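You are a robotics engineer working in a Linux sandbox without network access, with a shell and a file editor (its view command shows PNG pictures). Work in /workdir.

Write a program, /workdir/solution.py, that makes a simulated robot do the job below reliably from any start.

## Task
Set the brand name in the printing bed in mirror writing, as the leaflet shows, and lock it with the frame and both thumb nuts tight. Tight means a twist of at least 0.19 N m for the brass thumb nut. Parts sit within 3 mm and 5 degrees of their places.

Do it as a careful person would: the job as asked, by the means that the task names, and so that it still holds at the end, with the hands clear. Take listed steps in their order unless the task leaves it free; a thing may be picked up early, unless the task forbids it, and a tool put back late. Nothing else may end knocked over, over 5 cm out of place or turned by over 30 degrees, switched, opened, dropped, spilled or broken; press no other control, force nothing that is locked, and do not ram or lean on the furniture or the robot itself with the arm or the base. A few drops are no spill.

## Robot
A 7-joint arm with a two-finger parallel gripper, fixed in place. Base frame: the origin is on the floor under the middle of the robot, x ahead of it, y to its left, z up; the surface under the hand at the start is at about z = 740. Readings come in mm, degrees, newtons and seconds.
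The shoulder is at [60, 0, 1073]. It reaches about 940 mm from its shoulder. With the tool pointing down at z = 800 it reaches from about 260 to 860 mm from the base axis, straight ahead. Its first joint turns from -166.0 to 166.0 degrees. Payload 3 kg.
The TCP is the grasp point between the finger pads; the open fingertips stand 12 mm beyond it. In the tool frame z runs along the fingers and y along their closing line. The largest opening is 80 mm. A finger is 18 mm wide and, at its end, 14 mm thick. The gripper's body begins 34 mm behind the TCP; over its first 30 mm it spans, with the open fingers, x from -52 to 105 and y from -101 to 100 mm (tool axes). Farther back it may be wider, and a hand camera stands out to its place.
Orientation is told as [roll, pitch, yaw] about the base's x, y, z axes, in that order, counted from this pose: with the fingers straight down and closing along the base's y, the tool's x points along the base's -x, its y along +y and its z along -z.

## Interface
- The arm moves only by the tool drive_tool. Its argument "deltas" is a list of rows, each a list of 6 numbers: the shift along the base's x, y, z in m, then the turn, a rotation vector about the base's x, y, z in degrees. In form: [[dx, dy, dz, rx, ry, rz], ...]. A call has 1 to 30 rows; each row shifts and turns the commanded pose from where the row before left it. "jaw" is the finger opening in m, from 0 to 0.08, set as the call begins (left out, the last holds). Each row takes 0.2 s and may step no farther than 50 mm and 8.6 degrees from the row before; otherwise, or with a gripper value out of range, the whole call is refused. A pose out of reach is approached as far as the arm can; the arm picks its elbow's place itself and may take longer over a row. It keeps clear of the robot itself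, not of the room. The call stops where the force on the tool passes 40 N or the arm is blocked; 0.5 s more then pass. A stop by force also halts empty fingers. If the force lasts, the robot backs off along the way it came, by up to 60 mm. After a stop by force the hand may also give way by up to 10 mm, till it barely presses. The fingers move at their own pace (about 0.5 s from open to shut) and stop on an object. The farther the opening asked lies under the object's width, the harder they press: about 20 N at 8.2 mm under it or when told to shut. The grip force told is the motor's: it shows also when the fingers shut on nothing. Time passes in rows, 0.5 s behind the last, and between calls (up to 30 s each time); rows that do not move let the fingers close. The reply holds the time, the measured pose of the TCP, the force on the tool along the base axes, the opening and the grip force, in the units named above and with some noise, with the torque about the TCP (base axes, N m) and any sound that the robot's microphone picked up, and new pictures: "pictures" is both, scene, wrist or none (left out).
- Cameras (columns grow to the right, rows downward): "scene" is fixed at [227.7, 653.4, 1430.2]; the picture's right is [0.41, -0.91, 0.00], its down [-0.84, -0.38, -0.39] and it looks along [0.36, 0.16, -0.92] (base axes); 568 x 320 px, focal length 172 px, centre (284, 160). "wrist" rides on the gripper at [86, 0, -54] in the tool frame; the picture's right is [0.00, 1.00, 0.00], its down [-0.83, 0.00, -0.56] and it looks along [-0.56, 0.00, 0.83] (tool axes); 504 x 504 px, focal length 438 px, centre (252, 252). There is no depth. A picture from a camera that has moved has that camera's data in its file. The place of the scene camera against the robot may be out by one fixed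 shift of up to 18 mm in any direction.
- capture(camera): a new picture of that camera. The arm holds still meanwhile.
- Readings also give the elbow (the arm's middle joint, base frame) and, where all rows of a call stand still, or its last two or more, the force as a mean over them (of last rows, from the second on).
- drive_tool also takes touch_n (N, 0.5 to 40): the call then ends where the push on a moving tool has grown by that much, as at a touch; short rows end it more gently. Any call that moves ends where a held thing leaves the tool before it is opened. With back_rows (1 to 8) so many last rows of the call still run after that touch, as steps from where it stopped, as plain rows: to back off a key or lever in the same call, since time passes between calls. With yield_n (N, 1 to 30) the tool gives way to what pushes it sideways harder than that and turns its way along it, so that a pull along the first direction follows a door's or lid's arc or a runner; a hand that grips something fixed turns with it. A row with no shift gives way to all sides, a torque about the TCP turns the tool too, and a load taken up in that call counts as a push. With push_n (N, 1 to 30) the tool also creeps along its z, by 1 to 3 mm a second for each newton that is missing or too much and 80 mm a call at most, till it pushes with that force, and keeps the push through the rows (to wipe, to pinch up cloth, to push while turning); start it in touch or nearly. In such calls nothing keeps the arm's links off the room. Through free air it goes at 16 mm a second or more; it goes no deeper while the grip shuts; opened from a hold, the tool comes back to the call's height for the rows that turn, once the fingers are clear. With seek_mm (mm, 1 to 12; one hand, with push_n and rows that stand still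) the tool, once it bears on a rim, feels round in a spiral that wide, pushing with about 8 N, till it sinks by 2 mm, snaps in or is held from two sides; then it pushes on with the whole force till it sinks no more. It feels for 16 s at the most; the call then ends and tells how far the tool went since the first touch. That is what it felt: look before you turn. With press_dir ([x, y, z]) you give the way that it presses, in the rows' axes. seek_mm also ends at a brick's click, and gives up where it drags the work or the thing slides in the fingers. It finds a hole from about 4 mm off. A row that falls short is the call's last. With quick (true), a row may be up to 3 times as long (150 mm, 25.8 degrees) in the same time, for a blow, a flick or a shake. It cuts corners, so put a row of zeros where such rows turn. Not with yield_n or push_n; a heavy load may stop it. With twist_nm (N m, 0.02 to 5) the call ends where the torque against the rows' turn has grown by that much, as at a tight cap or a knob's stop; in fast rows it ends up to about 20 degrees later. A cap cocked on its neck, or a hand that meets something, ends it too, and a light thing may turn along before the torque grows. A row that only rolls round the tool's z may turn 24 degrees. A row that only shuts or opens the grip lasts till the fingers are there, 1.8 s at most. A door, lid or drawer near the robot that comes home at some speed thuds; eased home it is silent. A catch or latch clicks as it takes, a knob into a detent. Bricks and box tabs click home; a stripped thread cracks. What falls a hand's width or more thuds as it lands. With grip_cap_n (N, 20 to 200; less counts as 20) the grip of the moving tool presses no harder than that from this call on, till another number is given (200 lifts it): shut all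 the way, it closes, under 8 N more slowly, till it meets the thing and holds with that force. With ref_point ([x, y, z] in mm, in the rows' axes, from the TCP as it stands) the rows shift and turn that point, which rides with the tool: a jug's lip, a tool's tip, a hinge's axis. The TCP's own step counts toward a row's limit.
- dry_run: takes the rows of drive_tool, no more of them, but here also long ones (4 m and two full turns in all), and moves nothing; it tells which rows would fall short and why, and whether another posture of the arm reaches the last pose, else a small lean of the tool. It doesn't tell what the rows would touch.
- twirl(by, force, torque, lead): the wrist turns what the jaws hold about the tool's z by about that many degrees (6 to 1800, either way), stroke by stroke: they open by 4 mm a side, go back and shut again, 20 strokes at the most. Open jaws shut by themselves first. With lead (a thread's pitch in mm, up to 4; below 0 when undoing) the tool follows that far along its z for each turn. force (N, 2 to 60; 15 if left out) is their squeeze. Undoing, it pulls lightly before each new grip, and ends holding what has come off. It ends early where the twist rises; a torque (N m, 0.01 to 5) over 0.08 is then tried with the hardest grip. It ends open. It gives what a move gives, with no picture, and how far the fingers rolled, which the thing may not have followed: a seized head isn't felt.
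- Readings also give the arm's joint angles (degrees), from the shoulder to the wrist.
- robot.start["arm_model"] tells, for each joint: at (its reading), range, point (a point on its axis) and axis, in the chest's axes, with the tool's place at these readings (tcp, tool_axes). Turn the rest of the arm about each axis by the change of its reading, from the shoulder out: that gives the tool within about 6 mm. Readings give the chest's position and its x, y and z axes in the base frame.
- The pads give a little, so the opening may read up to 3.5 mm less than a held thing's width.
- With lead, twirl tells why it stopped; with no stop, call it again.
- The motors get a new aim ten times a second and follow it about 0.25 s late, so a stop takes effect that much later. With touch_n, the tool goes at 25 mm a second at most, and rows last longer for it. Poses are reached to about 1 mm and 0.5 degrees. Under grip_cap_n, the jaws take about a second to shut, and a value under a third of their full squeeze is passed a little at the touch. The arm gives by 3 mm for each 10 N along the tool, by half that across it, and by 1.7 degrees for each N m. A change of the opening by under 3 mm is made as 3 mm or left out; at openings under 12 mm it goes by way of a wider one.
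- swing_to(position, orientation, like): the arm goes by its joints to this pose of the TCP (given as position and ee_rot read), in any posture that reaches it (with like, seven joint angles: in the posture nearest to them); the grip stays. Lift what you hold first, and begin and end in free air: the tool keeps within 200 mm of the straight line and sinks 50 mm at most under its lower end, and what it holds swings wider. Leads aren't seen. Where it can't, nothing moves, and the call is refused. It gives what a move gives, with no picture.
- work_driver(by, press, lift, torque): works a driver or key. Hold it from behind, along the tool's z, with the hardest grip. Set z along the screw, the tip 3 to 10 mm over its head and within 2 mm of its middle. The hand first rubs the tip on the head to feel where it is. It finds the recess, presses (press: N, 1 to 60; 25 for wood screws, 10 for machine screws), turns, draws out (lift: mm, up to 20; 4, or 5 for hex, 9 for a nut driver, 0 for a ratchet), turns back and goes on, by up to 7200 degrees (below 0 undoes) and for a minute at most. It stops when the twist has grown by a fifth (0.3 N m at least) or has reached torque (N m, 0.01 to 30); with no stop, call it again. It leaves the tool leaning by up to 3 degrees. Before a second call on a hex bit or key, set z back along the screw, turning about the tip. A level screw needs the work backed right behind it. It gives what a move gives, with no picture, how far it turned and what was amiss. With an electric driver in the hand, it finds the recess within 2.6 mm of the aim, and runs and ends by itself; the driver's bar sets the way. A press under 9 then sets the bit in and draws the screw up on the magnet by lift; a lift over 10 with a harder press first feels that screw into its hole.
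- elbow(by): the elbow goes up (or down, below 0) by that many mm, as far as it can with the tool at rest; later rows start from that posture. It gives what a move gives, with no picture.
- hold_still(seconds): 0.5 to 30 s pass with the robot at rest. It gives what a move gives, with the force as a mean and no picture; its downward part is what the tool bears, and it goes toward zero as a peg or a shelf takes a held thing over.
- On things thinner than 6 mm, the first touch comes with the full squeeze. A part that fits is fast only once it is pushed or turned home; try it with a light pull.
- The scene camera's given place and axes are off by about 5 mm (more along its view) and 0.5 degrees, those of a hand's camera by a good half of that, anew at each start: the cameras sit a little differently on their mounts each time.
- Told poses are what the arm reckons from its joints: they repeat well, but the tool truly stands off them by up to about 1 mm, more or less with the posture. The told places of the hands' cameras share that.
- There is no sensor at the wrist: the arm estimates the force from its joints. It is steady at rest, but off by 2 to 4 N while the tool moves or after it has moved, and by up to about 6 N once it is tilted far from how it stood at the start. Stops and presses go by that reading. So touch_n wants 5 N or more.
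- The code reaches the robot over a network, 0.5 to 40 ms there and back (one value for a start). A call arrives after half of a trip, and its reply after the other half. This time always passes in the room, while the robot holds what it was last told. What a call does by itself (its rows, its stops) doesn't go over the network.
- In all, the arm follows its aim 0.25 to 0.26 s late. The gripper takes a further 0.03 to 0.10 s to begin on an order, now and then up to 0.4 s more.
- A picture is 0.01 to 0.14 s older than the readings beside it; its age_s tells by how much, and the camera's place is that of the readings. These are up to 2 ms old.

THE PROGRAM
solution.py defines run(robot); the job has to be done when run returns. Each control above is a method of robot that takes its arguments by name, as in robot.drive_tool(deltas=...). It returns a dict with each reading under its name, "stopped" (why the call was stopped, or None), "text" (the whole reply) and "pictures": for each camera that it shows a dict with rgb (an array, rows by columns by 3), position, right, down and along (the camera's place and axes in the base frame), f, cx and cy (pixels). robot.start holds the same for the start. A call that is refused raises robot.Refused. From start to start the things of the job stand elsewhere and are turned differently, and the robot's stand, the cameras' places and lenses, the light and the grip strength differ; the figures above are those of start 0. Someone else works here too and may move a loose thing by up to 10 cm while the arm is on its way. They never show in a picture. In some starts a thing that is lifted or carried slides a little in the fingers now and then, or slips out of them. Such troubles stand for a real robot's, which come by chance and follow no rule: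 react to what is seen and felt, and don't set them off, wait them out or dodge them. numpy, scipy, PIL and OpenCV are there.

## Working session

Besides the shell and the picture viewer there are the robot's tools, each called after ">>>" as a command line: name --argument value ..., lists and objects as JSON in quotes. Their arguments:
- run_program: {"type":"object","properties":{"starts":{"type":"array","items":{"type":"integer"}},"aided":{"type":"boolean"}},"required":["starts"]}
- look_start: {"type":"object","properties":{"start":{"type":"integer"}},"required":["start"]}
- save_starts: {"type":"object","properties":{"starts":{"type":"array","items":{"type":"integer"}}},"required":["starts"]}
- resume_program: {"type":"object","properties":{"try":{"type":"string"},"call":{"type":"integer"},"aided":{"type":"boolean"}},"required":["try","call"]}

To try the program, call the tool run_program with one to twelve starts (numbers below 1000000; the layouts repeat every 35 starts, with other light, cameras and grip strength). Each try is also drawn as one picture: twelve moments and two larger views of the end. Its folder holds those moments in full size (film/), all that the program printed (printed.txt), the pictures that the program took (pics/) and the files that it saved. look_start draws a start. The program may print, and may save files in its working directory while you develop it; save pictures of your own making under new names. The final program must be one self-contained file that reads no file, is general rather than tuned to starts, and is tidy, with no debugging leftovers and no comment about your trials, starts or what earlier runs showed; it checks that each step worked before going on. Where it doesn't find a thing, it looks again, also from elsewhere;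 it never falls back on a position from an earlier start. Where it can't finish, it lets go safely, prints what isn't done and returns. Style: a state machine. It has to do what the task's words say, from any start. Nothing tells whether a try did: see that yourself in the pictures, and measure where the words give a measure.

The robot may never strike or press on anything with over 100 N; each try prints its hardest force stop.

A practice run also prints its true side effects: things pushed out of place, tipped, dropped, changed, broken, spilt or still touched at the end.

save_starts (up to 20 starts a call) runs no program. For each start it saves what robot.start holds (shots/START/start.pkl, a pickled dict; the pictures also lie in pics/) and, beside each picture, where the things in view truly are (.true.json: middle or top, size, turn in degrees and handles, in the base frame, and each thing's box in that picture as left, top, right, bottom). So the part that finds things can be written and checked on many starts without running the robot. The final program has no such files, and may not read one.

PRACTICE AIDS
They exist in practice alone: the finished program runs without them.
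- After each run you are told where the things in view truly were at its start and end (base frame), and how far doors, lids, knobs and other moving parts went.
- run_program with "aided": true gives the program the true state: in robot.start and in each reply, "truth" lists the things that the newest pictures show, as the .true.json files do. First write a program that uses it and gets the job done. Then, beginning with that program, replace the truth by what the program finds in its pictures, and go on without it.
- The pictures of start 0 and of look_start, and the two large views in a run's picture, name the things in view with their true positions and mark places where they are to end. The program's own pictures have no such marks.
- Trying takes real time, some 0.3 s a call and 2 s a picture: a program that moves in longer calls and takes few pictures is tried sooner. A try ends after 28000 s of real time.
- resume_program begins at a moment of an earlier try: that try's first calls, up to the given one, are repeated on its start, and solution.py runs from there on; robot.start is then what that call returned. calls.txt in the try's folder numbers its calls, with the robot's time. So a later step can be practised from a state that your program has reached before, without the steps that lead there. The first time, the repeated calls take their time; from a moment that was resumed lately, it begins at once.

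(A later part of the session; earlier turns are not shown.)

```bash
cd /workdir && cat src/p3_find.py
```

```text
# ---------------------------------------------------------------------------------------------
# Finding things
# ---------------------------------------------------------------------------------------------

def find_bed(view, table, shape):
    """The bed, found by its yellow strip, or None."""
    red, green, blue = view.rgb.transpose(2, 0, 1)
    yellow = (green - blue > 0.35 * green + 15) & (green > 0.75 * red) & (green < 1.15 * red)
    fits = []
    for pixels in blobs(yellow & (view.open > 0), 60):
        points = view.cast(pixels, table + BED_TOP)[:, :2].astype(np.float32)
        (x, y), sides, angle = cv2.minAreaRect(points)
        if abs(max(sides) - STRIP_LENGTH) > 15 or min(sides) > 25:
            continue
        for turn in (0, 180):
            strip = pose(x, y, table, angle + turn + (90 if sides[0] < sides[1] else 0))
            guess = strip @ pose(y=BED_WIDTH / 2 + min(sides) / 2 - STRIP_WIDTH)
            fits.append(fit([view], shape, guess, (8, 8, 4, 0, 0, 3), (12, 8, 5, 3, 2, 2)))
    fits = [found for found in fits if found.matched > 0.6 and found.shown > 0.5]
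    return max(fits, key=lambda found: found.matched).pose if fits else None


def find_leaflet(view, bed):
    """The leaflet's sheet, which leans back somewhere behind the bed, or None."""
    def sheet(x, y, yaw):
        return bed @ pose(x, y, 4.0, yaw, roll=90.0 - LEAFLET_LEAN)

    def score(place):
        return edge_score([view], LEAFLET, sheet(*place), 4)

    rows = sorted(itertools.product([0], range(150, 360, 7), range(-20, 21, 2)), key=score)
    places = sorted(((x, y, yaw) for _, y, yaw in rows[-6:] for x in range(-180, 181, 8)),
                    key=lambda place: score((place[0], place[1] + place[0] * np.tan(
                        np.radians(place[2])), place[2])))
    fits = [fit([view], LEAFLET, sheet(x, y + x * np.tan(np.radians(yaw)), yaw),
                (10, 3, 10, 0.5, 3, 2), (10, 6, 4, 2, 2)) for x, y, yaw in places[-5:]]
    best = max(fits, key=lambda found: found.matched)
    return best.pose if best.matched > 0.55 else None


PATCH = np.stack(np.meshgrid(*[np.arange(-22.0, 23.0)] * 2), -1)


def unit_pattern(patch):
    pattern = cv2.GaussianBlur(patch.astype(np.float32), (0, 0), 1.0).ravel()
    return unit(pattern - pattern.mean())


def glyph_templates():
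    """Each letter at each turn, about its centroid: (letter, yaw, centroid) and the patterns."""
    keys, patterns = [], []
    for letter, loops in GLYPHS.items():
        drawing = np.zeros((400, 400), np.uint8)
        cv2.fillPoly(drawing, [np.int32(np.array(loop) * 10 + 200) for loop in loops], 1)
        centroid = np.argwhere(drawing).mean(0)[::-1] / 10 - 20
        for yaw in range(0, 180 if letter in SYMMETRIC else 360, 6):
            points = PATCH @ pose(yaw=yaw)[:2, :2] + centroid
            keys.append((letter, yaw, centroid))
            patterns.append(unit_pattern(sample(drawing, points * 10 + 200)))
    return keys, np.array(patterns)


GLYPH_KEYS, GLYPH_PATTERNS = glyph_templates()


def find_blocks(view, table):
    """The upright letter blocks in the view, as (letter, fit)."""
    red = view.rgb @ np.float32([1, -2, 1]) > 0.2 * view.rgb.sum(-1) + 5
    face = (BODY_TOP + GLYPH_TOP) / 2
    found = []
    for pixels in whole_blobs(red, view, 50):
        points = view.cast(pixels, table + face)
        if not 22 < max(cv2.minAreaRect(points[:, :2].astype(np.float32))[1]) < 45:
            continue
        alone = np.zeros(red.shape, np.float32)
        alone[pixels[:, 1], pixels[:, 0]] = 1
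        middle = points.mean(0)
        patch = sample(alone, view.project(middle + np.dstack([PATCH, 0 * PATCH[..., 0]])))
        likeness = GLYPH_PATTERNS @ unit_pattern(patch)
        if likeness.max() > 0.7:
            letter, yaw, centroid = GLYPH_KEYS[np.argmax(likeness)]
            guess = pose(*middle[:2], table, yaw) @ pose(*-centroid)
            found.append((letter, fit([view], SHAPES[letter], guess, (3, 3, 0.3, 0, 0, 5),
                                      (5, 3, 2, 2))))
    return [(letter, best) for letter, best in found if best.matched > 0.5 and best.shown > 0.7]


def dark_holes(view, z):
    """Small dark spots on a plain ground at about this level, as (point, colour of the ground)."""
    middle = view.cast(view.camera.centre, z)
    steps = np.arange(-320.0, 321.0)
    points = middle + np.dstack([*np.meshgrid(steps, steps), np.zeros((len(steps),) * 2)])
    pixels = view.project(points).astype(np.float32)
    level = cv2.remap(view.rgb, pixels, None, cv2.INTER_LINEAR)
    radius = norm(PATCH[12:-12, 12:-12], axis=-1)
    core, ring = radius < 2.5, (radius > 6) & (radius < 9.5)
    grey = level.mean(-1)
    depth = 1 - (cv2.filter2D(grey, -1, core / core.sum()) + 8) / (
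        cv2.erode(grey, ring.astype(np.uint8)) + 8)
    ground = cv2.filter2D(level, -1, ring / ring.sum())
    peaks = (depth > 0.15) & (depth == cv2.dilate(depth, np.ones((13, 13))))
    return [(point, colour) for point, colour in zip(points[peaks], ground[peaks])
            if view.shows(point)]


def brassy(colour):
    red, green, blue = colour
    return green - blue > 0.08 * green + 10 and green > 0.6 * red


def fit_nut(views, guess, spread):
    """Refines a nut's pose, and finds out which way round it lies."""
    first, second = (fit(views, NUT, place, spread, (5, 3, 2, 2))
                     for place in (guess, guess @ pose(z=NUT_HEIGHT, roll=180)))
    return second if second.matched > first.matched + 0.02 else first


def find_nuts(view, z):
    """The nuts that lie flat on this level, either way up."""
    fits = [fit_nut([view], pose(*point[:2], z), (3, 3, 0.3, 0, 0, 0))
            for point, colour in dark_holes(view, z + NUT_HEIGHT - 1) if brassy(colour)]
    return [found for found in fits if found.matched > 0.6 and found.shown > 0.7]


def find_frame(views, level):
    """The frame, found by its two holes at about this level; it may lie flat or askew."""
    holes = []
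    for point, _ in itertools.chain(*(dark_holes(view, level) for view in views)):
        if all(norm(point - other) > 4 for other in holes):
            holes.append(point)
    guesses = []
    for first, second in itertools.combinations(holes, 2):
        if abs(norm(second - first) - 2 * STUD_X) < 15:
            yaw = np.degrees(np.arctan2(*(second - first)[1::-1]))
            guesses += [pose(*(first + second) / 2, yaw, 0, roll) @ pose(z=-FRAME_THICKNESS)
                        for roll in (-30, -15, 0, 15, 30)]
    guesses.sort(key=lambda guess: -edge_score(views, SHAPES["frame"], guess, 5))
    fits = [fit(views, SHAPES["frame"], guess, (8, 8, 10, 12, 4, 3), (10, 8, 6, 4, 3, 2, 2))
            for guess in guesses[:5]]
    return max(fits, key=lambda found: found.matched, default=None)


def looks_framed(view, bed):
    """Whether the ends of the bed are covered by the frame, which is lighter than its rails."""
    plates = [(x, y, NUT_SEAT) for x in range(-142, 143, 4) for y in (-22, -16, 16, 22)
              if abs(x) > WINDOW_LENGTH / 2 + 5]
    rails = [(x, y, BED_TOP) for x, y in itertools.product(range(-142, 143, 4), (-32.5, 32.5))
             if abs(x) > WINDOW_LENGTH / 2 + 5]
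    light, dark = (sample(view.rgb, view.project(points[view.shows(points)])).mean(-1)
                   for points in (apply(bed, plates), apply(bed, rails)))
    return len(light) > 0 and len(dark) > 0 and light.mean() > 1.35 * dark.mean()


# The kinds of colour, and what a pixel of each kind counts in the four zones of a silhouette:
# outside, in a ring round it, on its body and on its glyph.
OTHER, WOOD, RED, BRASS, GLARE, KNOWN_RED, HIDDEN = range(7)
BLOCK_MERITS = [(0, 0, -2, -2), (0, -1, 2, -2), (0, -1, -1, 4), (0, 0, 0, -2), (0, -1, 2, -2),
                (0, 0, -1, 0), (0, 0, 0, 0)]
NUT_MERITS = [(0, 0, -2, 0), (0, 0, 1, 0), (0, 0, -2, 0), (0, -2, 2.5, 0), (0, -2, 2.5, 0),
              (0, 0, -1, 0), (0, 0, 0, 0)]
QUARTER_TURNS = [nudge([0, 0, 0, *turn])
                 for turn in Rotation.create_group("O").as_rotvec(degrees=True)]


def colour_kinds(view, known):
    """The kind of each pixel's colour; warm ones that the known things account for are hidden."""
    red, green, blue = np.log(view.rgb + 10).transpose(2, 0, 1)
    redness, yellowness = (step - np.median(step) for step in (red - green, green - blue))
    glaring = view.rgb[..., 0] > 235
    warm = (redness + yellowness > 0.28) & (redness > 0.03)
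    kinds = np.select([glaring & (yellowness > 0.12), glaring, ~warm, redness > yellowness + 0.3,
                       yellowness > 0.65], [GLARE, HIDDEN, OTHER, RED, BRASS], WOOD)
    untold, glyphs = view.open.copy(), np.zeros_like(view.open)
    for shape, place in known:
        if shape is BED:
            view.cover_thing(untold, STRIP, place, 1.0)
        elif shape is not SHAPES["frame"]:
            view.cover_thing(untold, shape, place, 1.0)
        if shape.glyph and place[2, 2] > 0.99:
            loops = [np.int32(8 * view.project(apply(place, loop))) for loop in shape.glyph]
            cv2.fillPoly(glyphs, loops[len(loops) // 2:], 1, shift=3)
    glyphs = cv2.erode(glyphs, np.ones((3, 3))) > 0
    kinds[(untold == 0) & ~glyphs & (kinds != OTHER) | (view.open == 0)] = HIDDEN
    kinds[glyphs & (kinds == RED)] = KNOWN_RED
    return kinds.astype(np.uint8)


class Silhouettes:
    """Finds a block or a nut that lies anyhow, by the colours that several views show."""

    def __init__(self, views, shape, scene):
        self.views, self.shape, self.scene = views, shape, scene
        self.kinds = [colour_kinds(view, scene.things()) for view in views]
        self.fixed = np.array([box(2000, 2000, -100, 0), *BED.boxes, *scene.seated_boxes()])
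        self.bulk = np.vstack([np.vstack([points, (points + np.roll(points, 1, 0)) / 2,
                                          (points + np.roll(points, 2, 0)) / 2])
                               for points in shape.solids])
        self.cameras = [inv(view.eye) for view in views]
        self.merits = np.array(NUT_MERITS if shape is NUT else BLOCK_MERITS)
        self.middle = pose(z=shape.outline[:, 2].max() / 2)
        self.random = np.random.default_rng(0)

    def lumps(self, near, reach, searched):
        """The likeliest points for the part's middle near a point, but not near searched ones."""
        steps = np.arange(-reach, reach, 4.0)
        cells = np.stack(np.meshgrid(near[0] + steps, near[1] + steps,
                                     self.scene.table + np.arange(7.0, 65.0, 6.0)), -1).reshape(-1, 3)
        total, count = np.zeros((2, len(cells)))
        for view, kinds in zip(self.views, self.kinds):
            merit = np.float32(self.merits[:, 2:].max(1).clip(-2, 2))[kinds]
            pixels = view.project(cells)
            total += sample(cv2.GaussianBlur(merit, (0, 0), 5), pixels)
            count += sample(view.open, pixels, cv2.INTER_NEAREST)
        score = np.where(count >= 2, total / (count + 0.5), 0)
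        for point in searched:
            score[norm(cells - point, axis=1) < 50] = 0
        for _ in range(10):
            if score.max() > 0.4:
                best = cells[np.argmax(score)]
                score[norm((cells - best) * (1, 1, 0.5), axis=1) < 25] = 0
                yield best

    def likeness(self, place):
        """How well the views bear out this pose of the part; about 1 at best."""
        merit, areas = 0.0, []
        cuts = np.cumsum([len(points) for points in (*self.shape.solids, *self.shape.glyph)])
        for view, camera, kinds in zip(self.views, self.cameras, self.kinds):
            in_camera = camera @ place
            pixels = view.camera.project(apply(in_camera, self.shape.outline))
            low, high = np.int32(pixels.min(0)) - 6, np.int32(pixels.max(0)) + 8
            if low.min() < 0 or (high > kinds.shape[::-1]).any():
                continue
            *pieces, _ = np.split(np.int32((pixels - low) * 8), cuts)
            hulls = [cv2.convexHull(piece) for piece in pieces[:len(self.shape.solids)]]
            loops = pieces[len(hulls):]
            layers = [([hull], 2) for hull in hulls]
            glyph = [(loops[:len(loops) // 2], 3), (loops[len(loops) // 2:], 3)] if loops else []
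            faces_eye = -in_camera[:3, 3] @ in_camera[:3, 2] > BODY_TOP
            zones = cv2.polylines(np.zeros((high - low)[::-1], np.uint8), hulls, True, 1, 9, shift=3)
            for outlines, zone in layers + glyph if faces_eye else glyph + layers:
                cv2.fillPoly(zones, outlines, zone, shift=3)
            counts = cv2.calcHist([kinds[low[1]:high[1], low[0]:high[0]], zones], [0, 1], None,
                                  [7, 4], [0, 7, 0, 4]) * (in_camera[2, 3] / 300) ** 2
            merit += (counts * self.merits).sum()
            areas.append(2 * counts[:HIDDEN, 2:].sum() + 0.3 * counts[HIDDEN, 2:].sum())
        bulk = apply(inv(self.scene.bed) @ place, self.bulk)[:, None]
        sunk = max(0.0, np.minimum(bulk - self.fixed[:, 0], self.fixed[:, 1] - bulk).min(2).max() - 0.5)
        return merit / sum(areas) - 0.03 * sunk if len(areas) >= 2 else -1.0

    def moved(self, place, step):
        return place @ self.middle @ step @ inv(self.middle)

    def improved(self, places, count, steps, size):
        """The best of the poses, each improved by random steps, the best first."""
        scored = []
        for place in sorted(places, key=self.likeness)[-count:]:
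            best = self.likeness(place)
            for step in self.random.normal(size=(steps, 6)) * size * (1, 1, 1, 3, 3, 3):
                trial = self.moved(place, nudge(step * (self.random.random(6) < 0.5)))
                likeness = self.likeness(trial)
                if likeness > best:
                    best, place = likeness, trial
            scored.append((best, len(scored), place))
        return [place for _, _, place in sorted(scored, reverse=True)]

    def best_at(self, point):
        """The likeliest pose with the part's middle about at this point."""
        turns = [pose(yaw=yaw) for yaw in range(0, 90, 15)]
        turns += [pose(yaw=yaw, pitch=45) for yaw in range(0, 180, 30)]
        places = [pose(*point) @ turn @ quarter @ inv(self.middle)
                  for turn in turns for quarter in QUARTER_TURNS]
        places = self.improved(self.improved(places, 36, 30, 3.0), 6, 100, 2.0)
        places += [self.moved(places[0], turn) for turn in QUARTER_TURNS]
        return self.improved(self.improved(places, 20, 50, 1.5), 4, 200, 0.7)[0]

    def find(self, near, reach, searched):
        """The part's pose within reach of a point, or None."""
        places = []
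        for point in self.lumps(near, reach, searched):
            places.append(self.best_at(point))
            if self.likeness(places[-1]) > 0.8:
                break
        for _ in range(5):
            places.sort(key=self.likeness)
            if places and self.likeness(places[-1]) < 0.8:
                places.append(self.best_at((places[-1] @ self.middle)[:3, 3]))
        best = max(places, key=self.likeness, default=None)
        if best is None or self.likeness(best) < 0.68:
            return None
        if self.shape is NUT:
            level = pose(*(best @ self.middle)[:3, 3]) @ inv(self.middle)
            flat = fit_nut(self.views, fit(self.views, NUT, level, (3, 3, 4, 0, 0, 0)).pose,
                           (2, 2, 3, 4, 4, 0))
            best = flat.pose if flat.matched > 0.7 else best
        return best


def clutter_votes(view, known):
    """How much each pixel speaks for an unknown thing; known holds (shape, pose) of the others."""
    told = view.open.copy()
    for shape, place in known:
        view.cover_thing(told, shape, place, 5.0)
    votes = np.float32(-0.7) * (view.open > told)
    if told.mean() > 0.25:
        shade = np.log(view.rgb + 10)
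        shade -= np.median(shade[told > 0], axis=0)
        light = shade.mean(-1)
        plain = (norm(shade - light[..., None], axis=-1) < 0.15) & (light > -0.8)
        votes[plain & (told > 0)] = -100
        for pixels in whole_blobs(~plain & (told > 0), view, 20):
            votes[pixels[:, 1], pixels[:, 0]] = 1
    return votes
```

```bash
cd /workdir && cat src/p4_arm.py src/p5_scene.py
```

```text
# ---------------------------------------------------------------------------------------------
# The arm
# ---------------------------------------------------------------------------------------------

class Arm:
    """Drives the hand through poses, and keeps track of the pose that was commanded last."""

    ROWS_PER_CALL = 30
    MOST_BEARING = 115.0        # farther round to the left, the arm meets the robot's body

    def __init__(self, robot):
        self.robot = robot
        self.reading = robot.start
        self.aim = self.hand
        model = robot.start["arm_model"]
        joints, tcp = np.array(model["point"]), np.array(model["tcp"])
        self.shoulder = joints[1] + robot.start["chest position"]
        self.upper_arm, self.forearm = norm(joints[3] - joints[1]), norm(joints[5] - joints[3])
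        self.forearm_skew = np.arccos(abs(unit(joints[5] - joints[3]) @ model["axis"][4]))
        self.least_bend = model["range"][5][0]
        self.tool_length = abs((tcp - joints[5]) @ model["axis"][6])
        self.wrist_offset = np.sqrt(norm(tcp - joints[5]) ** 2 - self.tool_length ** 2)
        self.roll_middle, self.roll_range = np.mean(model["range"][6]), np.ptp(model["range"][6])

    @property
    def hand(self):
        return hand_pose(self.reading)

    @property
    def opening(self):
        return self.reading["grip_width"]

    @property
    def empty(self):
        """Whether the fingers have shut on nothing."""
        return self.opening < 5.0

    def bearing(self, point):
        return np.degrees(np.arctan2(point[1] - self.shoulder[1], point[0] - self.shoulder[0]))

    def wrist(self, hand):
        """Where the wrist joint is at this pose, with the elbow up."""
        toward = apply(inv(hand), self.shoulder)[:2]
        return apply(hand, [*(self.wrist_offset * toward / norm(toward)), self.tool_length])

    def spare_reach(self, hand):
        """How much farther the arm could stretch at this pose."""
        return self.upper_arm + self.forearm - norm(self.wrist(hand) - self.shoulder)

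    def spare_bend(self, hand):
        """How much farther the wrist could bend outward at this pose, with the elbow up."""
        wrist = self.wrist(hand)
        way, length = wrist - self.shoulder, norm(wrist - self.shoulder)
        cosine = (length ** 2 + self.forearm ** 2 - self.upper_arm ** 2) / (2 * length * self.forearm)
        dip = np.arccos(np.clip(cosine, -1, 1)) - np.arcsin(way[2] / length) + self.forearm_skew
        x, _, z = pose(yaw=-self.bearing(wrist))[:3, :3] @ hand[:3, 2]
        return np.degrees(np.arctan2(z, -x) - dip) - self.least_bend

    def spare_roll(self, hand):
        """How much farther the last joint could turn at this pose, with the elbow up."""
        x, y, _ = -apply(inv(hand), self.shoulder)
        return self.roll_range / 2 - abs(wrap(np.degrees(np.arctan2(y, x)) - self.roll_middle))

    def reaches(self, hand, spare_reach=3.0, spare_roll=12.0):
        return (self.spare_reach(hand) > spare_reach and self.spare_roll(hand) > spare_roll
                and self.spare_bend(hand) > 8.0 and self.bearing(hand[:3, 3]) < self.MOST_BEARING)

    def line(self, start, goal, step=40.0, turn_step=7.5):
        """Poses from start to goal, turning the way round that the last joint allows."""
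        yaws, leans = [], []
        for end in (start, goal):
            middle = self.bearing(end[:3, 3]) - self.roll_middle
            yaws.append(middle + wrap(yaw_of(end) - middle))
            leans.append(pose(yaw=-yaws[-1]) @ end)
        shift, turn, lean = goal[:3, 3] - start[:3, 3], yaws[1] - yaws[0], turn_between(*leans)
        count = int(max(norm(shift) / step, np.hypot(turn, norm(lean)) / turn_step)) + 1
        poses = []
        for share in np.arange(1, count + 1) / count:
            here = pose(yaw=yaws[0] + share * turn) @ nudge([0, 0, 0, *(share * lean)]) @ leans[0]
            here[:3, 3] = start[:3, 3] + share * shift
            poses.append(here)
        return poses

    def follow(self, poses, picture=False, **options):
        """Drives through the poses; gives whether the hand got to the last one unstopped."""
        poses = list(poses)
        if picture:
            poses += poses[-1:]
        while poses:
            batch, poses = poses[:self.ROWS_PER_CALL], poses[self.ROWS_PER_CALL:]
            way = [self.aim] + batch
            rows = [[*((second[:3, 3] - first[:3, 3]) / 1000), *turn_between(first, second)]
                    for first, second in zip(way, batch)]
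            if picture and not poses:
                options["pictures"] = "wrist"
            self.reading = self.robot.drive_tool(deltas=np.array(rows).tolist(), **options)
            miss = step_between(batch[-1], self.hand)
            if self.reading["stopped"] or norm(miss[:3]) > 4.0 or norm(miss[3:]) > 2.5:
                self.aim = self.hand
                return False
            self.aim = batch[-1]
        # The joints stick a little, so the aim is reckoned halfway to where the hand is.
        self.aim = self.aim @ nudge(miss / 2)
        return True

    def move(self, goal, step=40.0, **options):
        return self.follow(self.line(self.aim, goal, step), **options)

    def unwind(self):
        """Swings the arm back if elbow or wrist have drifted aside; the hand has to be high up."""
        angles, bearing = self.reading["joint angles"], self.bearing(self.aim[:3, 3])
        if abs(angles[2]) > 15 or abs(angles[4]) > 90:
            bend = self.least_bend + self.spare_bend(self.aim)
            roll = self.roll_middle + wrap(bearing - yaw_of(self.aim) - self.roll_middle)
            with contextlib.suppress(self.robot.Refused):
                self.reading = self.robot.swing_to(
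                    position=self.reading["position"], orientation=self.reading["ee_rot"],
                    like=np.array([bearing, 0, 0, angles[3], 0, bend, roll]).tolist())
                self.aim = self.hand

    def settle(self, goal, point):
        """Corrects the hand's pose until this point of the hand frame is level with its goal."""
        for _ in range(8):
            self.move(goal)
            if (norm((apply(self.hand, point) - apply(goal, point))[:2]) < 0.3
                    and abs(turn_between(self.hand, goal)[2]) < 0.3):
                break

    def feel(self, goal, force=7.0, step=2.0):
        """Moves ever more slowly to the goal; gives whether something was touched on the way."""
        poses = self.line(self.aim, goal, step)
        return not self.follow(poses[1:-6:2] + poses[-6:], touch_n=force)

    def jiggle(self, sway, force):
        """Presses down lightly while the hand sways by this much in x, y and yaw."""
        turns = np.radians(np.arange(0, 721, 45))
        middle = self.aim
        self.follow([middle @ pose(sway[0] * np.sin(turn / 2), sway[1] * np.sin(turn), 0,
                                   sway[2] * np.sin(1.5 * turn)) for turn in turns], push_n=force)
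        self.aim = raised(middle, self.hand[2, 3] - middle[2, 3])

    def set_jaw(self, opening, **options):
        self.follow([self.aim], jaw=opening / 1000, **options)

    def roll(self, by):
        """Turns the hand about its own axis, which the arm does in long rows."""
        turns = np.linspace(0, by, int(abs(by) / 23) + 2)[1:]
        return self.follow([self.aim @ pose(yaw=turn) for turn in turns])

    def roll_to(self, angle):
        """Turns the last joint to this angle from the middle of its range."""
        return self.roll(self.reading["joint angles"][6] - self.roll_middle - angle)

    def stroke(self, end):
        """Screws on what the fingers hold; gives whether they slid, which its knurls betray."""
        self.move(raised(self.aim, -0.7 * THREAD_PITCH))
        self.roll_to(end)
        openings = [self.opening]
        for _ in range(2):
            self.roll(-10)
            openings.append(self.opening)
        return np.ptp(openings) > 0.15

    def twist(self, opening):
        """Grips and screws on a little; gives the torque that goes as the fingers open again."""
        self.set_jaw(0.0)
        self.roll(-5)
        loaded = self.reading["moment"][2]
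        self.set_jaw(opening)
        return loaded - self.reading["moment"][2]


# ---------------------------------------------------------------------------------------------
# What stands on the table, and room for the hand
# ---------------------------------------------------------------------------------------------

HAND_BOXES = [box(46, 101, 34, 100, x=6), box(34, 24, 34, 100, x=-74),
              box(52, 52, 100, 160), box(75, 75, 160, 290)]
WRIST_RADIUS = 65.0
UPRIGHT = 8.0                   # a part that leans less counts as upright


def filled(boxes, spacing=(5.0, 5.0, 10.0)):
    """A grid of points through each of the boxes."""
    grids = [np.meshgrid(*(np.linspace(a, b, int(np.ceil((b - a) / step)) + 1)
                           for a, b, step in zip(low, high, spacing))) for low, high in boxes]
    return np.vstack([np.stack(grid, -1).reshape(-1, 3) for grid in grids])


def gap(boxes, place, points, enough=30.0):
    """The least distance from the points to the boxes at this pose, up to what is enough."""
    local = apply(inv(place), points)
    local = local[((local > np.min(boxes, (0, 1)) - enough)
                   & (local < np.max(boxes, (0, 1)) + enough)).all(1)]
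    return min(norm(np.maximum(np.maximum(low - local, local - high), 0), axis=1).min(initial=enough)
               for low, high in boxes)


def lowest(boxes, place):
    return apply(place, corners(boxes))[:, 2].min()


def rests(name):
    """The directions in a part that may point up as it lies on the table, each with its cost."""
    sideways = []
    if name in BRAND:
        slope = (FOOT_LENGTH - BODY_LENGTH) / 2 / (BODY_TOP - FOOT_TOP)
        sideways = [(1, 0, 0), (-1, 0, 0), (0, 1, -slope), (0, -1, -slope)]
    elif name in NUTS:
        sideways = [(x, y, 0) for x, y in circle(1.0)]
    return [(UP, 0.0), *((unit(np.array(up)), 45.0) for up in sideways), (-UP, 90.0)]


def laid(name, place, up, level):
    """The part's pose on this level once it has turned so that this direction of it points up."""
    shape, direction = SHAPES[name], place[:3, :3] @ up
    axis = unit(np.cross(direction, UP) + [1e-9, 0, 0])
    turned = nudge([0, 0, 0, *(axis * np.degrees(np.arccos(np.clip(direction[2], -1, 1))))]) @ place
    turned[:3, 3] += apply(place, shape.balance) - apply(turned, shape.balance)
    return raised(turned, level - apply(turned, shape.outline)[:, 2].min())


class Scene:
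    """The poses of the known things, and the space that other things may take up."""

    LEVELS = np.arange(4.0, 125.0, 10.0)

    def __init__(self, table):
        self.table = table
        self.bed = self.leaflet = None
        self.loose = {}             # parts, in the base frame
        self.seated = {}            # parts, in the bed's frame
        self.feet = np.empty((0, 3))    # points where things have stood on the table
        self.cells = self.votes = None
        self.clutter = np.empty((0, 3))

    def things(self, without=None):
        things = [(BED, self.bed), (LEAFLET, self.leaflet)]
        things += [(SHAPES[name], place) for name, place in self.loose.items() if name != without]
        things += [(SHAPES[name], self.bed @ place) for name, place in self.seated.items()]
        return [(shape, place) for shape, place in things if place is not None]

    def seated_boxes(self, place=np.eye(4), without=None):
        """The bulk of the seated parts, in a frame that has this pose in the bed's."""
        return [bounds(apply(inv(place) @ seat, part)) for name, seat in self.seated.items()
                if name != without for part in SHAPES[name].boxes]

    def stands(self, place):
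        """Whether a part at this pose stands upright on the table."""
        return tilt_of(place) < UPRIGHT and abs(place[2, 3] - self.table) < 2.5

    def stood_up(self, place):
        return pose(*place[:2, 3], self.table, yaw_of(place))

    def settled(self, name, place):
        """The part's pose as it was seen, but squarely on the table if it lies there."""
        up = max((up for up, _ in rests(name)), key=lambda up: up @ place[2, :3])
        square = laid(name, place, up, self.table)
        near = norm(turn_between(place, square)) < UPRIGHT and abs(square - place)[2, 3] < 2.5
        return square if near else place

    def beside_bed(self, place):
        x, y, _ = apply(inv(self.bed), place[:3, 3])
        return abs(x) > BED_LENGTH / 2 + 3 or abs(y) > BED_WIDTH / 2 + 3

    def on_bed(self, name):
        """Whether some of this loose part lies in or over the bed."""
        x, y, _ = apply(inv(self.bed) @ self.loose[name], filled(SHAPES[name].boxes)).T
        return ((abs(x) < BED_LENGTH / 2) & (abs(y) < POCKET_WIDTH / 2)).any()

    def take(self, name):
        """Notes that the part is lifted; the table is bare where it stood."""
        place = self.loose.pop(name)
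        if self.stands(place):
            half = SHAPES[name].outline.max(0)[:2] + 18.0
            under = (abs(apply(inv(place), self.cells[0])[..., :2]) < half).all(-1)
            self.votes[0][under & (self.votes[0] <= 0)] = -100

    def seat(self, name):
        self.loose.pop(name, None)
        self.seated[name] = seats_of(name)[0]

    def unseat(self, name):
        self.loose[name] = self.bed @ self.seated.pop(name)

    def known_points(self, without=None):
        return np.vstack([np.empty((0, 3))] + [apply(place, filled(shape.boxes))
                                               for shape, place in self.things(without)])

    def carve(self, views):
        """Narrows down the space of the unknown things by further views."""
        if self.cells is None:
            steps = np.arange(-700.0, 701.0, 5.0)
            grid = np.meshgrid(steps, self.LEVELS, steps, indexing="xy")
            self.cells = self.bed[:3, 3] + np.stack([grid[0], grid[2], grid[1]], -1)
            self.votes = np.zeros(self.cells.shape[:-1])
        feet = np.vstack([apply(place, corners(shape.boxes)) for shape, place in self.things()])
        self.feet = np.vstack([self.feet, feet[feet[:, 2] < self.table + 10]])
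        for view in views:
            votes = clutter_votes(view, self.things())
            self.votes += [sample(votes, view.project(level), cv2.INTER_NEAREST)
                           for level in self.cells]
        taken = self.votes > 1.2
        for under, over in zip(taken, taken[1:]):
            over &= cv2.dilate(under.astype(np.uint8), np.ones((3, 3))) > 0
        self.clutter = self.cells[taken]

    def seen_bare(self, points):
        """Whether the bare table has been seen at all of these points."""
        return (sample(self.votes[0], (points - self.cells[0, 0, 0])[:, 1::-1] / 5.0,
                       cv2.INTER_NEAREST) < -50).all()


# ---------------------------------------------------------------------------------------------
# Planning grasps and ways
# ---------------------------------------------------------------------------------------------

# The hand's pose in the part's frame, the width gripped, the opening to come with, how much deeper
# the fingers should get if they can, and whether the part can be set into the bed with this grasp.
Grasp = namedtuple("Grasp", "hand width opening sink sets")

# The directions in a part that point up as it is let go, and once it has come to rest.
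Landing = namedtuple("Landing", "cost release rest")

JAW_PLAY = 12.0                 # how much wider than a part the fingers open
HOVER = 70.0
MOST_TILT = 55.0
PAD = filled([box(FINGER_HALF_WIDTH - 1, 0, 1 - FINGER_TIP, 7)], (2.0, 1.0, 2.0))

# For each part: the height in the bed's frame where it may first catch, the height where the
# hand can let go of it, and how far it is swayed in x, y and yaw to get it down.
ENTRIES = {**dict.fromkeys(BRAND, (BED_TOP, POCKET_FLOOR + 4, (0.3, 1.2, 1.0))),
           "frame": (POCKET_FLOOR + GLYPH_TOP, FRAME_SEAT + 4, (1.0, 1.2, 0.6)),
           **dict.fromkeys(NUTS, (STUD_TOP + 1, NUT_START, (1.5, 1.5, 0.0)))}


def carry_height(shape=None):
    """How high over the table a part is carried; the frame's ends dip if it tips a little."""
    return 74.0 if shape is SHAPES["frame"] else 55.0


def setting_grasps(name):
    """The grasps from straight above that can set a part into the bed, each with its cost."""
    def grasp(hand, width, sink=0):
        return Grasp(hand, width, width + JAW_PLAY, sink, True)

    if name in BRAND:
        aside = max(0.0, FINGER_HALF_WIDTH + 2.5 - WIDTH[name] / 2)
        for flip, yaw in itertools.product((0, 180) if name in SYMMETRIC else (0,), (180, 0)):
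            yield grasp(pose(yaw=flip) @ pose(-aside, 0, 27, yaw), BODY_LENGTH), 0 if yaw else 4
    elif name in NUTS:
        for yaw in range(0, 360, 20):
            yield grasp(pose(0, 0, FINGER_TIP + 2, yaw), 2 * NUT_RADIUS), 0
    else:
        for yaw, x in itertools.product((0, 180), (-16, -28, 0, 14)):
            yield grasp(pose(yaw=yaw) @ pose(x, 0, FINGER_TIP + 1), FRAME_WIDTH, 4), abs(x + 16) / 5


def pinches(faces, heights):
    """Hand poses all round the closing line, with the width met and the share of pad on it.

    Each pair of faces is told by its half breadth, bottom, top and width; the widest comes first.
    """
    for pitch, height, back in itertools.product(np.arange(0, 360, 7.5), heights, (3, 7, 12, 17)):
        hand = pose(z=height, pitch=pitch) @ pose(z=back)
        x, _, z = apply(hand, PAD).T
        for half, bottom, top, width in faces:
            inside = np.min([half - abs(x), z - bottom, top - z], 0)
            if inside.max() > -2.5:
                if (inside > 0).mean() >= 0.2:
                    yield hand, width, (inside > 0).mean()
                break


def moving_grasps(name, upright):
    """The grasps from any side that serve to move or to turn a part, each with its cost."""
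    if name == "frame":
        plate = (FRAME_LENGTH - WINDOW_LENGTH) / 2
        for yaw, side, pitch in itertools.product((90, 270), (-1, 1), range(-40, 41, 10)):
            tips = pose(side * (FRAME_LENGTH - plate) / 2, 0, 1, yaw, pitch)
            hand = tips @ pose(z=FINGER_TIP + FINGER_HALF_WIDTH * abs(np.tan(np.radians(pitch))))
            yield Grasp(hand, plate, plate + JAW_PLAY, 7, False), 20 + abs(pitch) / 4
        return
    if name in NUTS:
        sides = [(range(0, 360, 15), [(6, NUT_COLLAR, NUT_HEIGHT, 2 * NUT_RADIUS)], (6, 9))]
    else:
        half = WIDTH[name] / 2
        sides = [((0, 180), [(half, 0, FOOT_TOP, FOOT_LENGTH), (half, 0, BODY_TOP, BODY_LENGTH)],
                  (6, 21, 25)), ((90, 270), [(BODY_LENGTH / 2, 0, BODY_TOP, 2 * half)], (10, 20))]
    for yaws, faces, heights in sides:
        for hand, width, share in pinches(faces, heights):
            # A block far away is taken askew if need be; it turns straight as the fingers shut.
            loosely = upright and name in BRAND and 20 < tilt_of(hand) < 50
            for yaw, askew in itertools.product(yaws, (0, -12, 12, -24, 24) if loosely else (0,)):
                opening = width + JAW_PLAY + 0.75 * abs(askew)
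                yield (Grasp(pose(yaw=yaw + askew) @ hand, width, opening, 0, False),
                       20 + 20 * max(0.0, 0.6 - share) + abs(askew) / 2)


def squared(name, hand):
    """The hand's pose in a part's frame once the shut fingers have turned the part straight."""
    askew = (np.degrees(np.arctan2(hand[1, 1], hand[0, 1])) + 45) % 90 - 45
    return pose(yaw=-askew) @ hand if name in BRAND else hand


def over_table(hand, opening, ups, levels):
    """Whether the hand is clear of a table, for one or several upward directions and levels."""
    fingers, body = ((apply(hand, corners(boxes)) @ ups.T).min(0)
                     for boxes in (finger_boxes(opening), HAND_BOXES))
    return ((ups @ hand[:3, 2] >= np.cos(np.radians(MOST_TILT)))
            & (fingers > levels - 1.0) & (body > levels + 3.0))


def landing(name, hand, opening):
    """How to let go of a part so that it comes to lie as near to upright as the hand allows."""
    shape, leans = SHAPES[name], np.arange(0.0, 70.0, 2.0)
    best = Landing(200.0, hand[:3, 2], UP)
    for rest, cost in rests(name):
        if cost < best.cost and rest @ hand[:3, 2] > -0.5:
            across = unit(np.cross(np.cross(rest, hand[:3, 2] + [1e-6, 2e-6, 3e-6]), rest))
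            ups = np.c_[np.cos(np.radians(leans)), np.sin(np.radians(leans))] @ [rest, across]
            levels = (shape.outline @ ups.T).min(0)
            falls_back = np.logical_and.accumulate(np.diff(ups @ shape.balance - levels) > 0)
            usable = np.flatnonzero(over_table(hand, opening, ups, levels)[:-3] & falls_back[2:])
            if len(usable) and cost + max(0.0, leans[usable[0]] - 6) < best.cost:
                best = Landing(cost + max(0.0, leans[usable[0]] - 6), ups[usable[0]], rest)
    return best


def seats_of(name):
    """The poses in the bed's frame that a part may end in."""
    if name in BRAND:
        index = BRAND.index(name)
        spare = POCKET_LENGTH - sum(WIDTH.values())
        x = (POCKET_LENGTH / 2 - sum(WIDTH[letter] for letter in BRAND[:index]) - WIDTH[name] / 2
             - spare * (0.2 + 0.075 * index))
        return [pose(x, 0, POCKET_FLOOR, yaw) for yaw in ((0, 180) if name in SYMMETRIC else (0,))]
    if name in NUTS:
        x = STUD_X if name == NUTS[0] else -STUD_X
        return [pose(x, 0, NUT_SEAT, yaw) for yaw in range(0, 360, 20)]
    return [pose(0, 0, FRAME_SEAT, yaw) for yaw in (0, 180)]


class Planner:
    def __init__(self, arm, scene):
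        self.arm, self.scene = arm, scene
        self.tried = []             # poses to take or to put down a part; none is tried thrice

    def room(self, hand, points):
        """The room that the hand's body and the wrist have at this pose."""
        wrist = self.arm.wrist(hand)
        return min(gap(HAND_BOXES, hand, points), wrist[2] - self.scene.table - WRIST_RADIUS,
                   norm(points - wrist, axis=1).min(initial=1000) - WRIST_RADIUS)

    def feasible(self, hand, spare_reach=3.0):
        """Whether the arm gets there; leaning sideways, the last joint needs more to spare."""
        sideways = abs(hand[:3, 2] @ pose(yaw=self.arm.bearing(hand[:3, 3]))[:3, 1])
        return (self.arm.reaches(hand, spare_reach, 12 + 100 * max(0.0, sideways - 0.3))
                and sum(apart(hand, other) < 12 and norm(step_between(hand, other)) < 12
                        for other in self.tried) < 2)

    def seat_for(self, name, held):
        """The seat that the part can be set into, held like this, or None; best mid-range."""
        if name in NUTS and (norm(held[:2, 3]) > 2.0 or tilt_of(held) > 3.0):
            return None
        # The fingers mustn't stand out over the letter before.
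        most_aside = WIDTH[name] / 2 - FINGER_HALF_WIDTH + 1 if name in BRAND[1:] else np.inf
        seats = [seat for seat in seats_of(name)
                 if (seat @ inv(held))[0, 3] - seat[0, 3] < most_aside
                 and self.arm.reaches(self.scene.bed @ seat @ inv(held), spare_roll=20)]
        return max(seats, default=None,
                   key=lambda seat: self.arm.spare_roll(self.scene.bed @ seat @ inv(held)))

    def grasps(self, name, place):
        """The grasps that the table allows for a part that lies like this, each with its cost."""
        table, upright = self.scene.table, name == "frame" or tilt_of(place) < UPRIGHT
        for grasp, cost in [*moving_grasps(name, upright), *(setting_grasps(name) if upright else ())]:
            hand = place @ grasp.hand
            if (abs(hand[2, 1]) < 0.5 and over_table(hand, grasp.opening, UP, table)
                    and (not grasp.sets or self.seat_for(name, inv(grasp.hand)) is not None)):
                cost += 2 * max(0.0, table + 2 - lowest(finger_boxes(grasp.opening), hand))
                if not grasp.sets:
                    cost += landing(name, squared(name, grasp.hand), grasp.opening).cost
                yield grasp, cost + tilt_of(hand) / 4

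    def best_grasp(self, name, place, grasps):
        """The best of these grasps for the part at this pose, and its cost; or None."""
        scene, options = self.scene, []
        for grasp, cost in grasps:
            hand = place @ grasp.hand
            if self.feasible(hand):
                cost += max(0.0, 15 - self.arm.spare_reach(hand))
                cost += norm(turn_between(self.arm.aim, hand)) / 100
                options.append((cost, len(options), grasp))
        best, least, known = None, 250.0, scene.known_points(without=name)
        for cost, _, grasp in sorted(options):
            hands = [place @ grasp.hand @ pose(z=back) for back in (0, HOVER / 2)]
            for points, weight in ((known, 1.0), (scene.clutter, 0.4)):
                if cost < least:
                    body = min(self.room(hand, points) for hand in hands)
                    fingers = min(gap(finger_boxes(grasp.opening), hand, points) for hand in hands)
                    cost += weight * (300 * max(0.0, 1 - body / 10) ** 2
                                      + 60 * max(0.0, 1 - fingers / 4) ** 2)
            if cost < least:
                best, least = grasp, cost
        return best, least

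    def free_place(self, name, held, opening):
        """Where to let go of the held part so that it can be taken afresh from the bare table.

        Gives its pose as it is let go and its pose at rest, or None.
        """
        scene, shape, now = self.scene, SHAPES[name], self.arm.aim @ held
        points = np.vstack([scene.known_points(without=name), scene.clutter])
        _, release, rest = landing(name, inv(held), opening)
        release = laid(name, np.eye(4), release, 0.0)
        rest = laid(name, release, rest, 0.0)
        grasps = list(self.grasps(name, raised(rest, scene.table)))
        least = min((cost for _, cost in grasps), default=0.0)
        low, high = bounds(apply(release, shape.outline))
        first, last = bounds(apply(inv(scene.bed), scene.feet))
        inset = min(high[0] - low[0], 100.0) / 2 + 10
        spots = [scene.bed @ pose(x, y, 0, yaw) for x in np.arange(first[0] + inset, last[0] - inset, 20)
                 for y in np.arange(first[1] + inset, last[1] - inset, 20) for yaw in range(0, 360, 20)]
        spots.sort(key=lambda spot: apart(spot, now) + norm(turn_between(now, spot @ release)) / 2)
        for margin, slack in ((25.0, 10), (12.0, 10), (4.0, 10), (4.0, 60)):
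            ground = filled([[(*low[:2] - margin, 0), (*high[:2] + margin, 0)]])
            good = [(grasp, cost) for grasp, cost in grasps if cost < least + slack]
            for spot in spots:
                hand = spot @ release @ inv(held)
                if (scene.seen_bare(apply(spot, ground))
                        and self.feasible(hand, 10) and self.arm.spare_bend(hand) > 20
                        and self.arm.reaches(raised(spot, 25), 30, -90)
                        and gap(shape.boxes, spot @ release, points) > margin
                        and all(self.room(hand @ pose(z=back), points) > 10 for back in (0, HOVER))
                        and gap(finger_boxes(opening), hand, points) > 8
                        and self.best_grasp(name, spot @ rest, good)[1] < least + slack):
                    return spot @ release, spot @ rest
        return None

    def way(self, goal, opening, load):
        """Poses up, across at the least clear height, and down; load is (shape, pose in hand)."""
        arm, scene = self.arm, self.scene
        points = np.vstack([scene.known_points(), scene.clutter])
        fingers = finger_boxes(opening)

        def clear(hand):
            bulks = [(fingers, hand, carry_height())]
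            bulks += [(shape.boxes, hand @ held, carry_height(shape)) for shape, held in load]
            return (arm.spare_reach(hand) > 2 and arm.spare_bend(hand) > 3
                    and lowest(HAND_BOXES, hand) > scene.table + 40 and self.room(hand, points) > 12
                    and all(lowest(boxes, place) > scene.table + height - 5
                            and gap(boxes, place, points) > 5 for boxes, place, height in bulks))

        def drawn_in(hand, by):
            return nudge([*(-by * pose(yaw=arm.bearing(hand[:3, 3]))[:3, 0]), 0, 0, 0]) @ hand

        for lift, inward in sorted(itertools.product(range(0, 300, 15), (0, 60, 130, -120)),
                                   key=lambda each: each[0] + abs(each[1]) / 2):
            height = min(arm.aim[2, 3], goal[2, 3]) + lift
            first, last = (raised(end, max(0.0, height - end[2, 3])) for end in (arm.aim, goal))
            stops = [first, drawn_in(first, inward), drawn_in(last, inward), last]
            across = [hand for leg in zip(stops, stops[1:]) for hand in arm.line(*leg, 20, 7.5)]
            if all(clear(hand) for hand in across):
                stops = [arm.aim, *stops, goal]
                return [hand for leg in zip(stops, stops[1:])
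                        for hand in arm.line(*leg, 25.0 if load else 40.0)]
        return None
```

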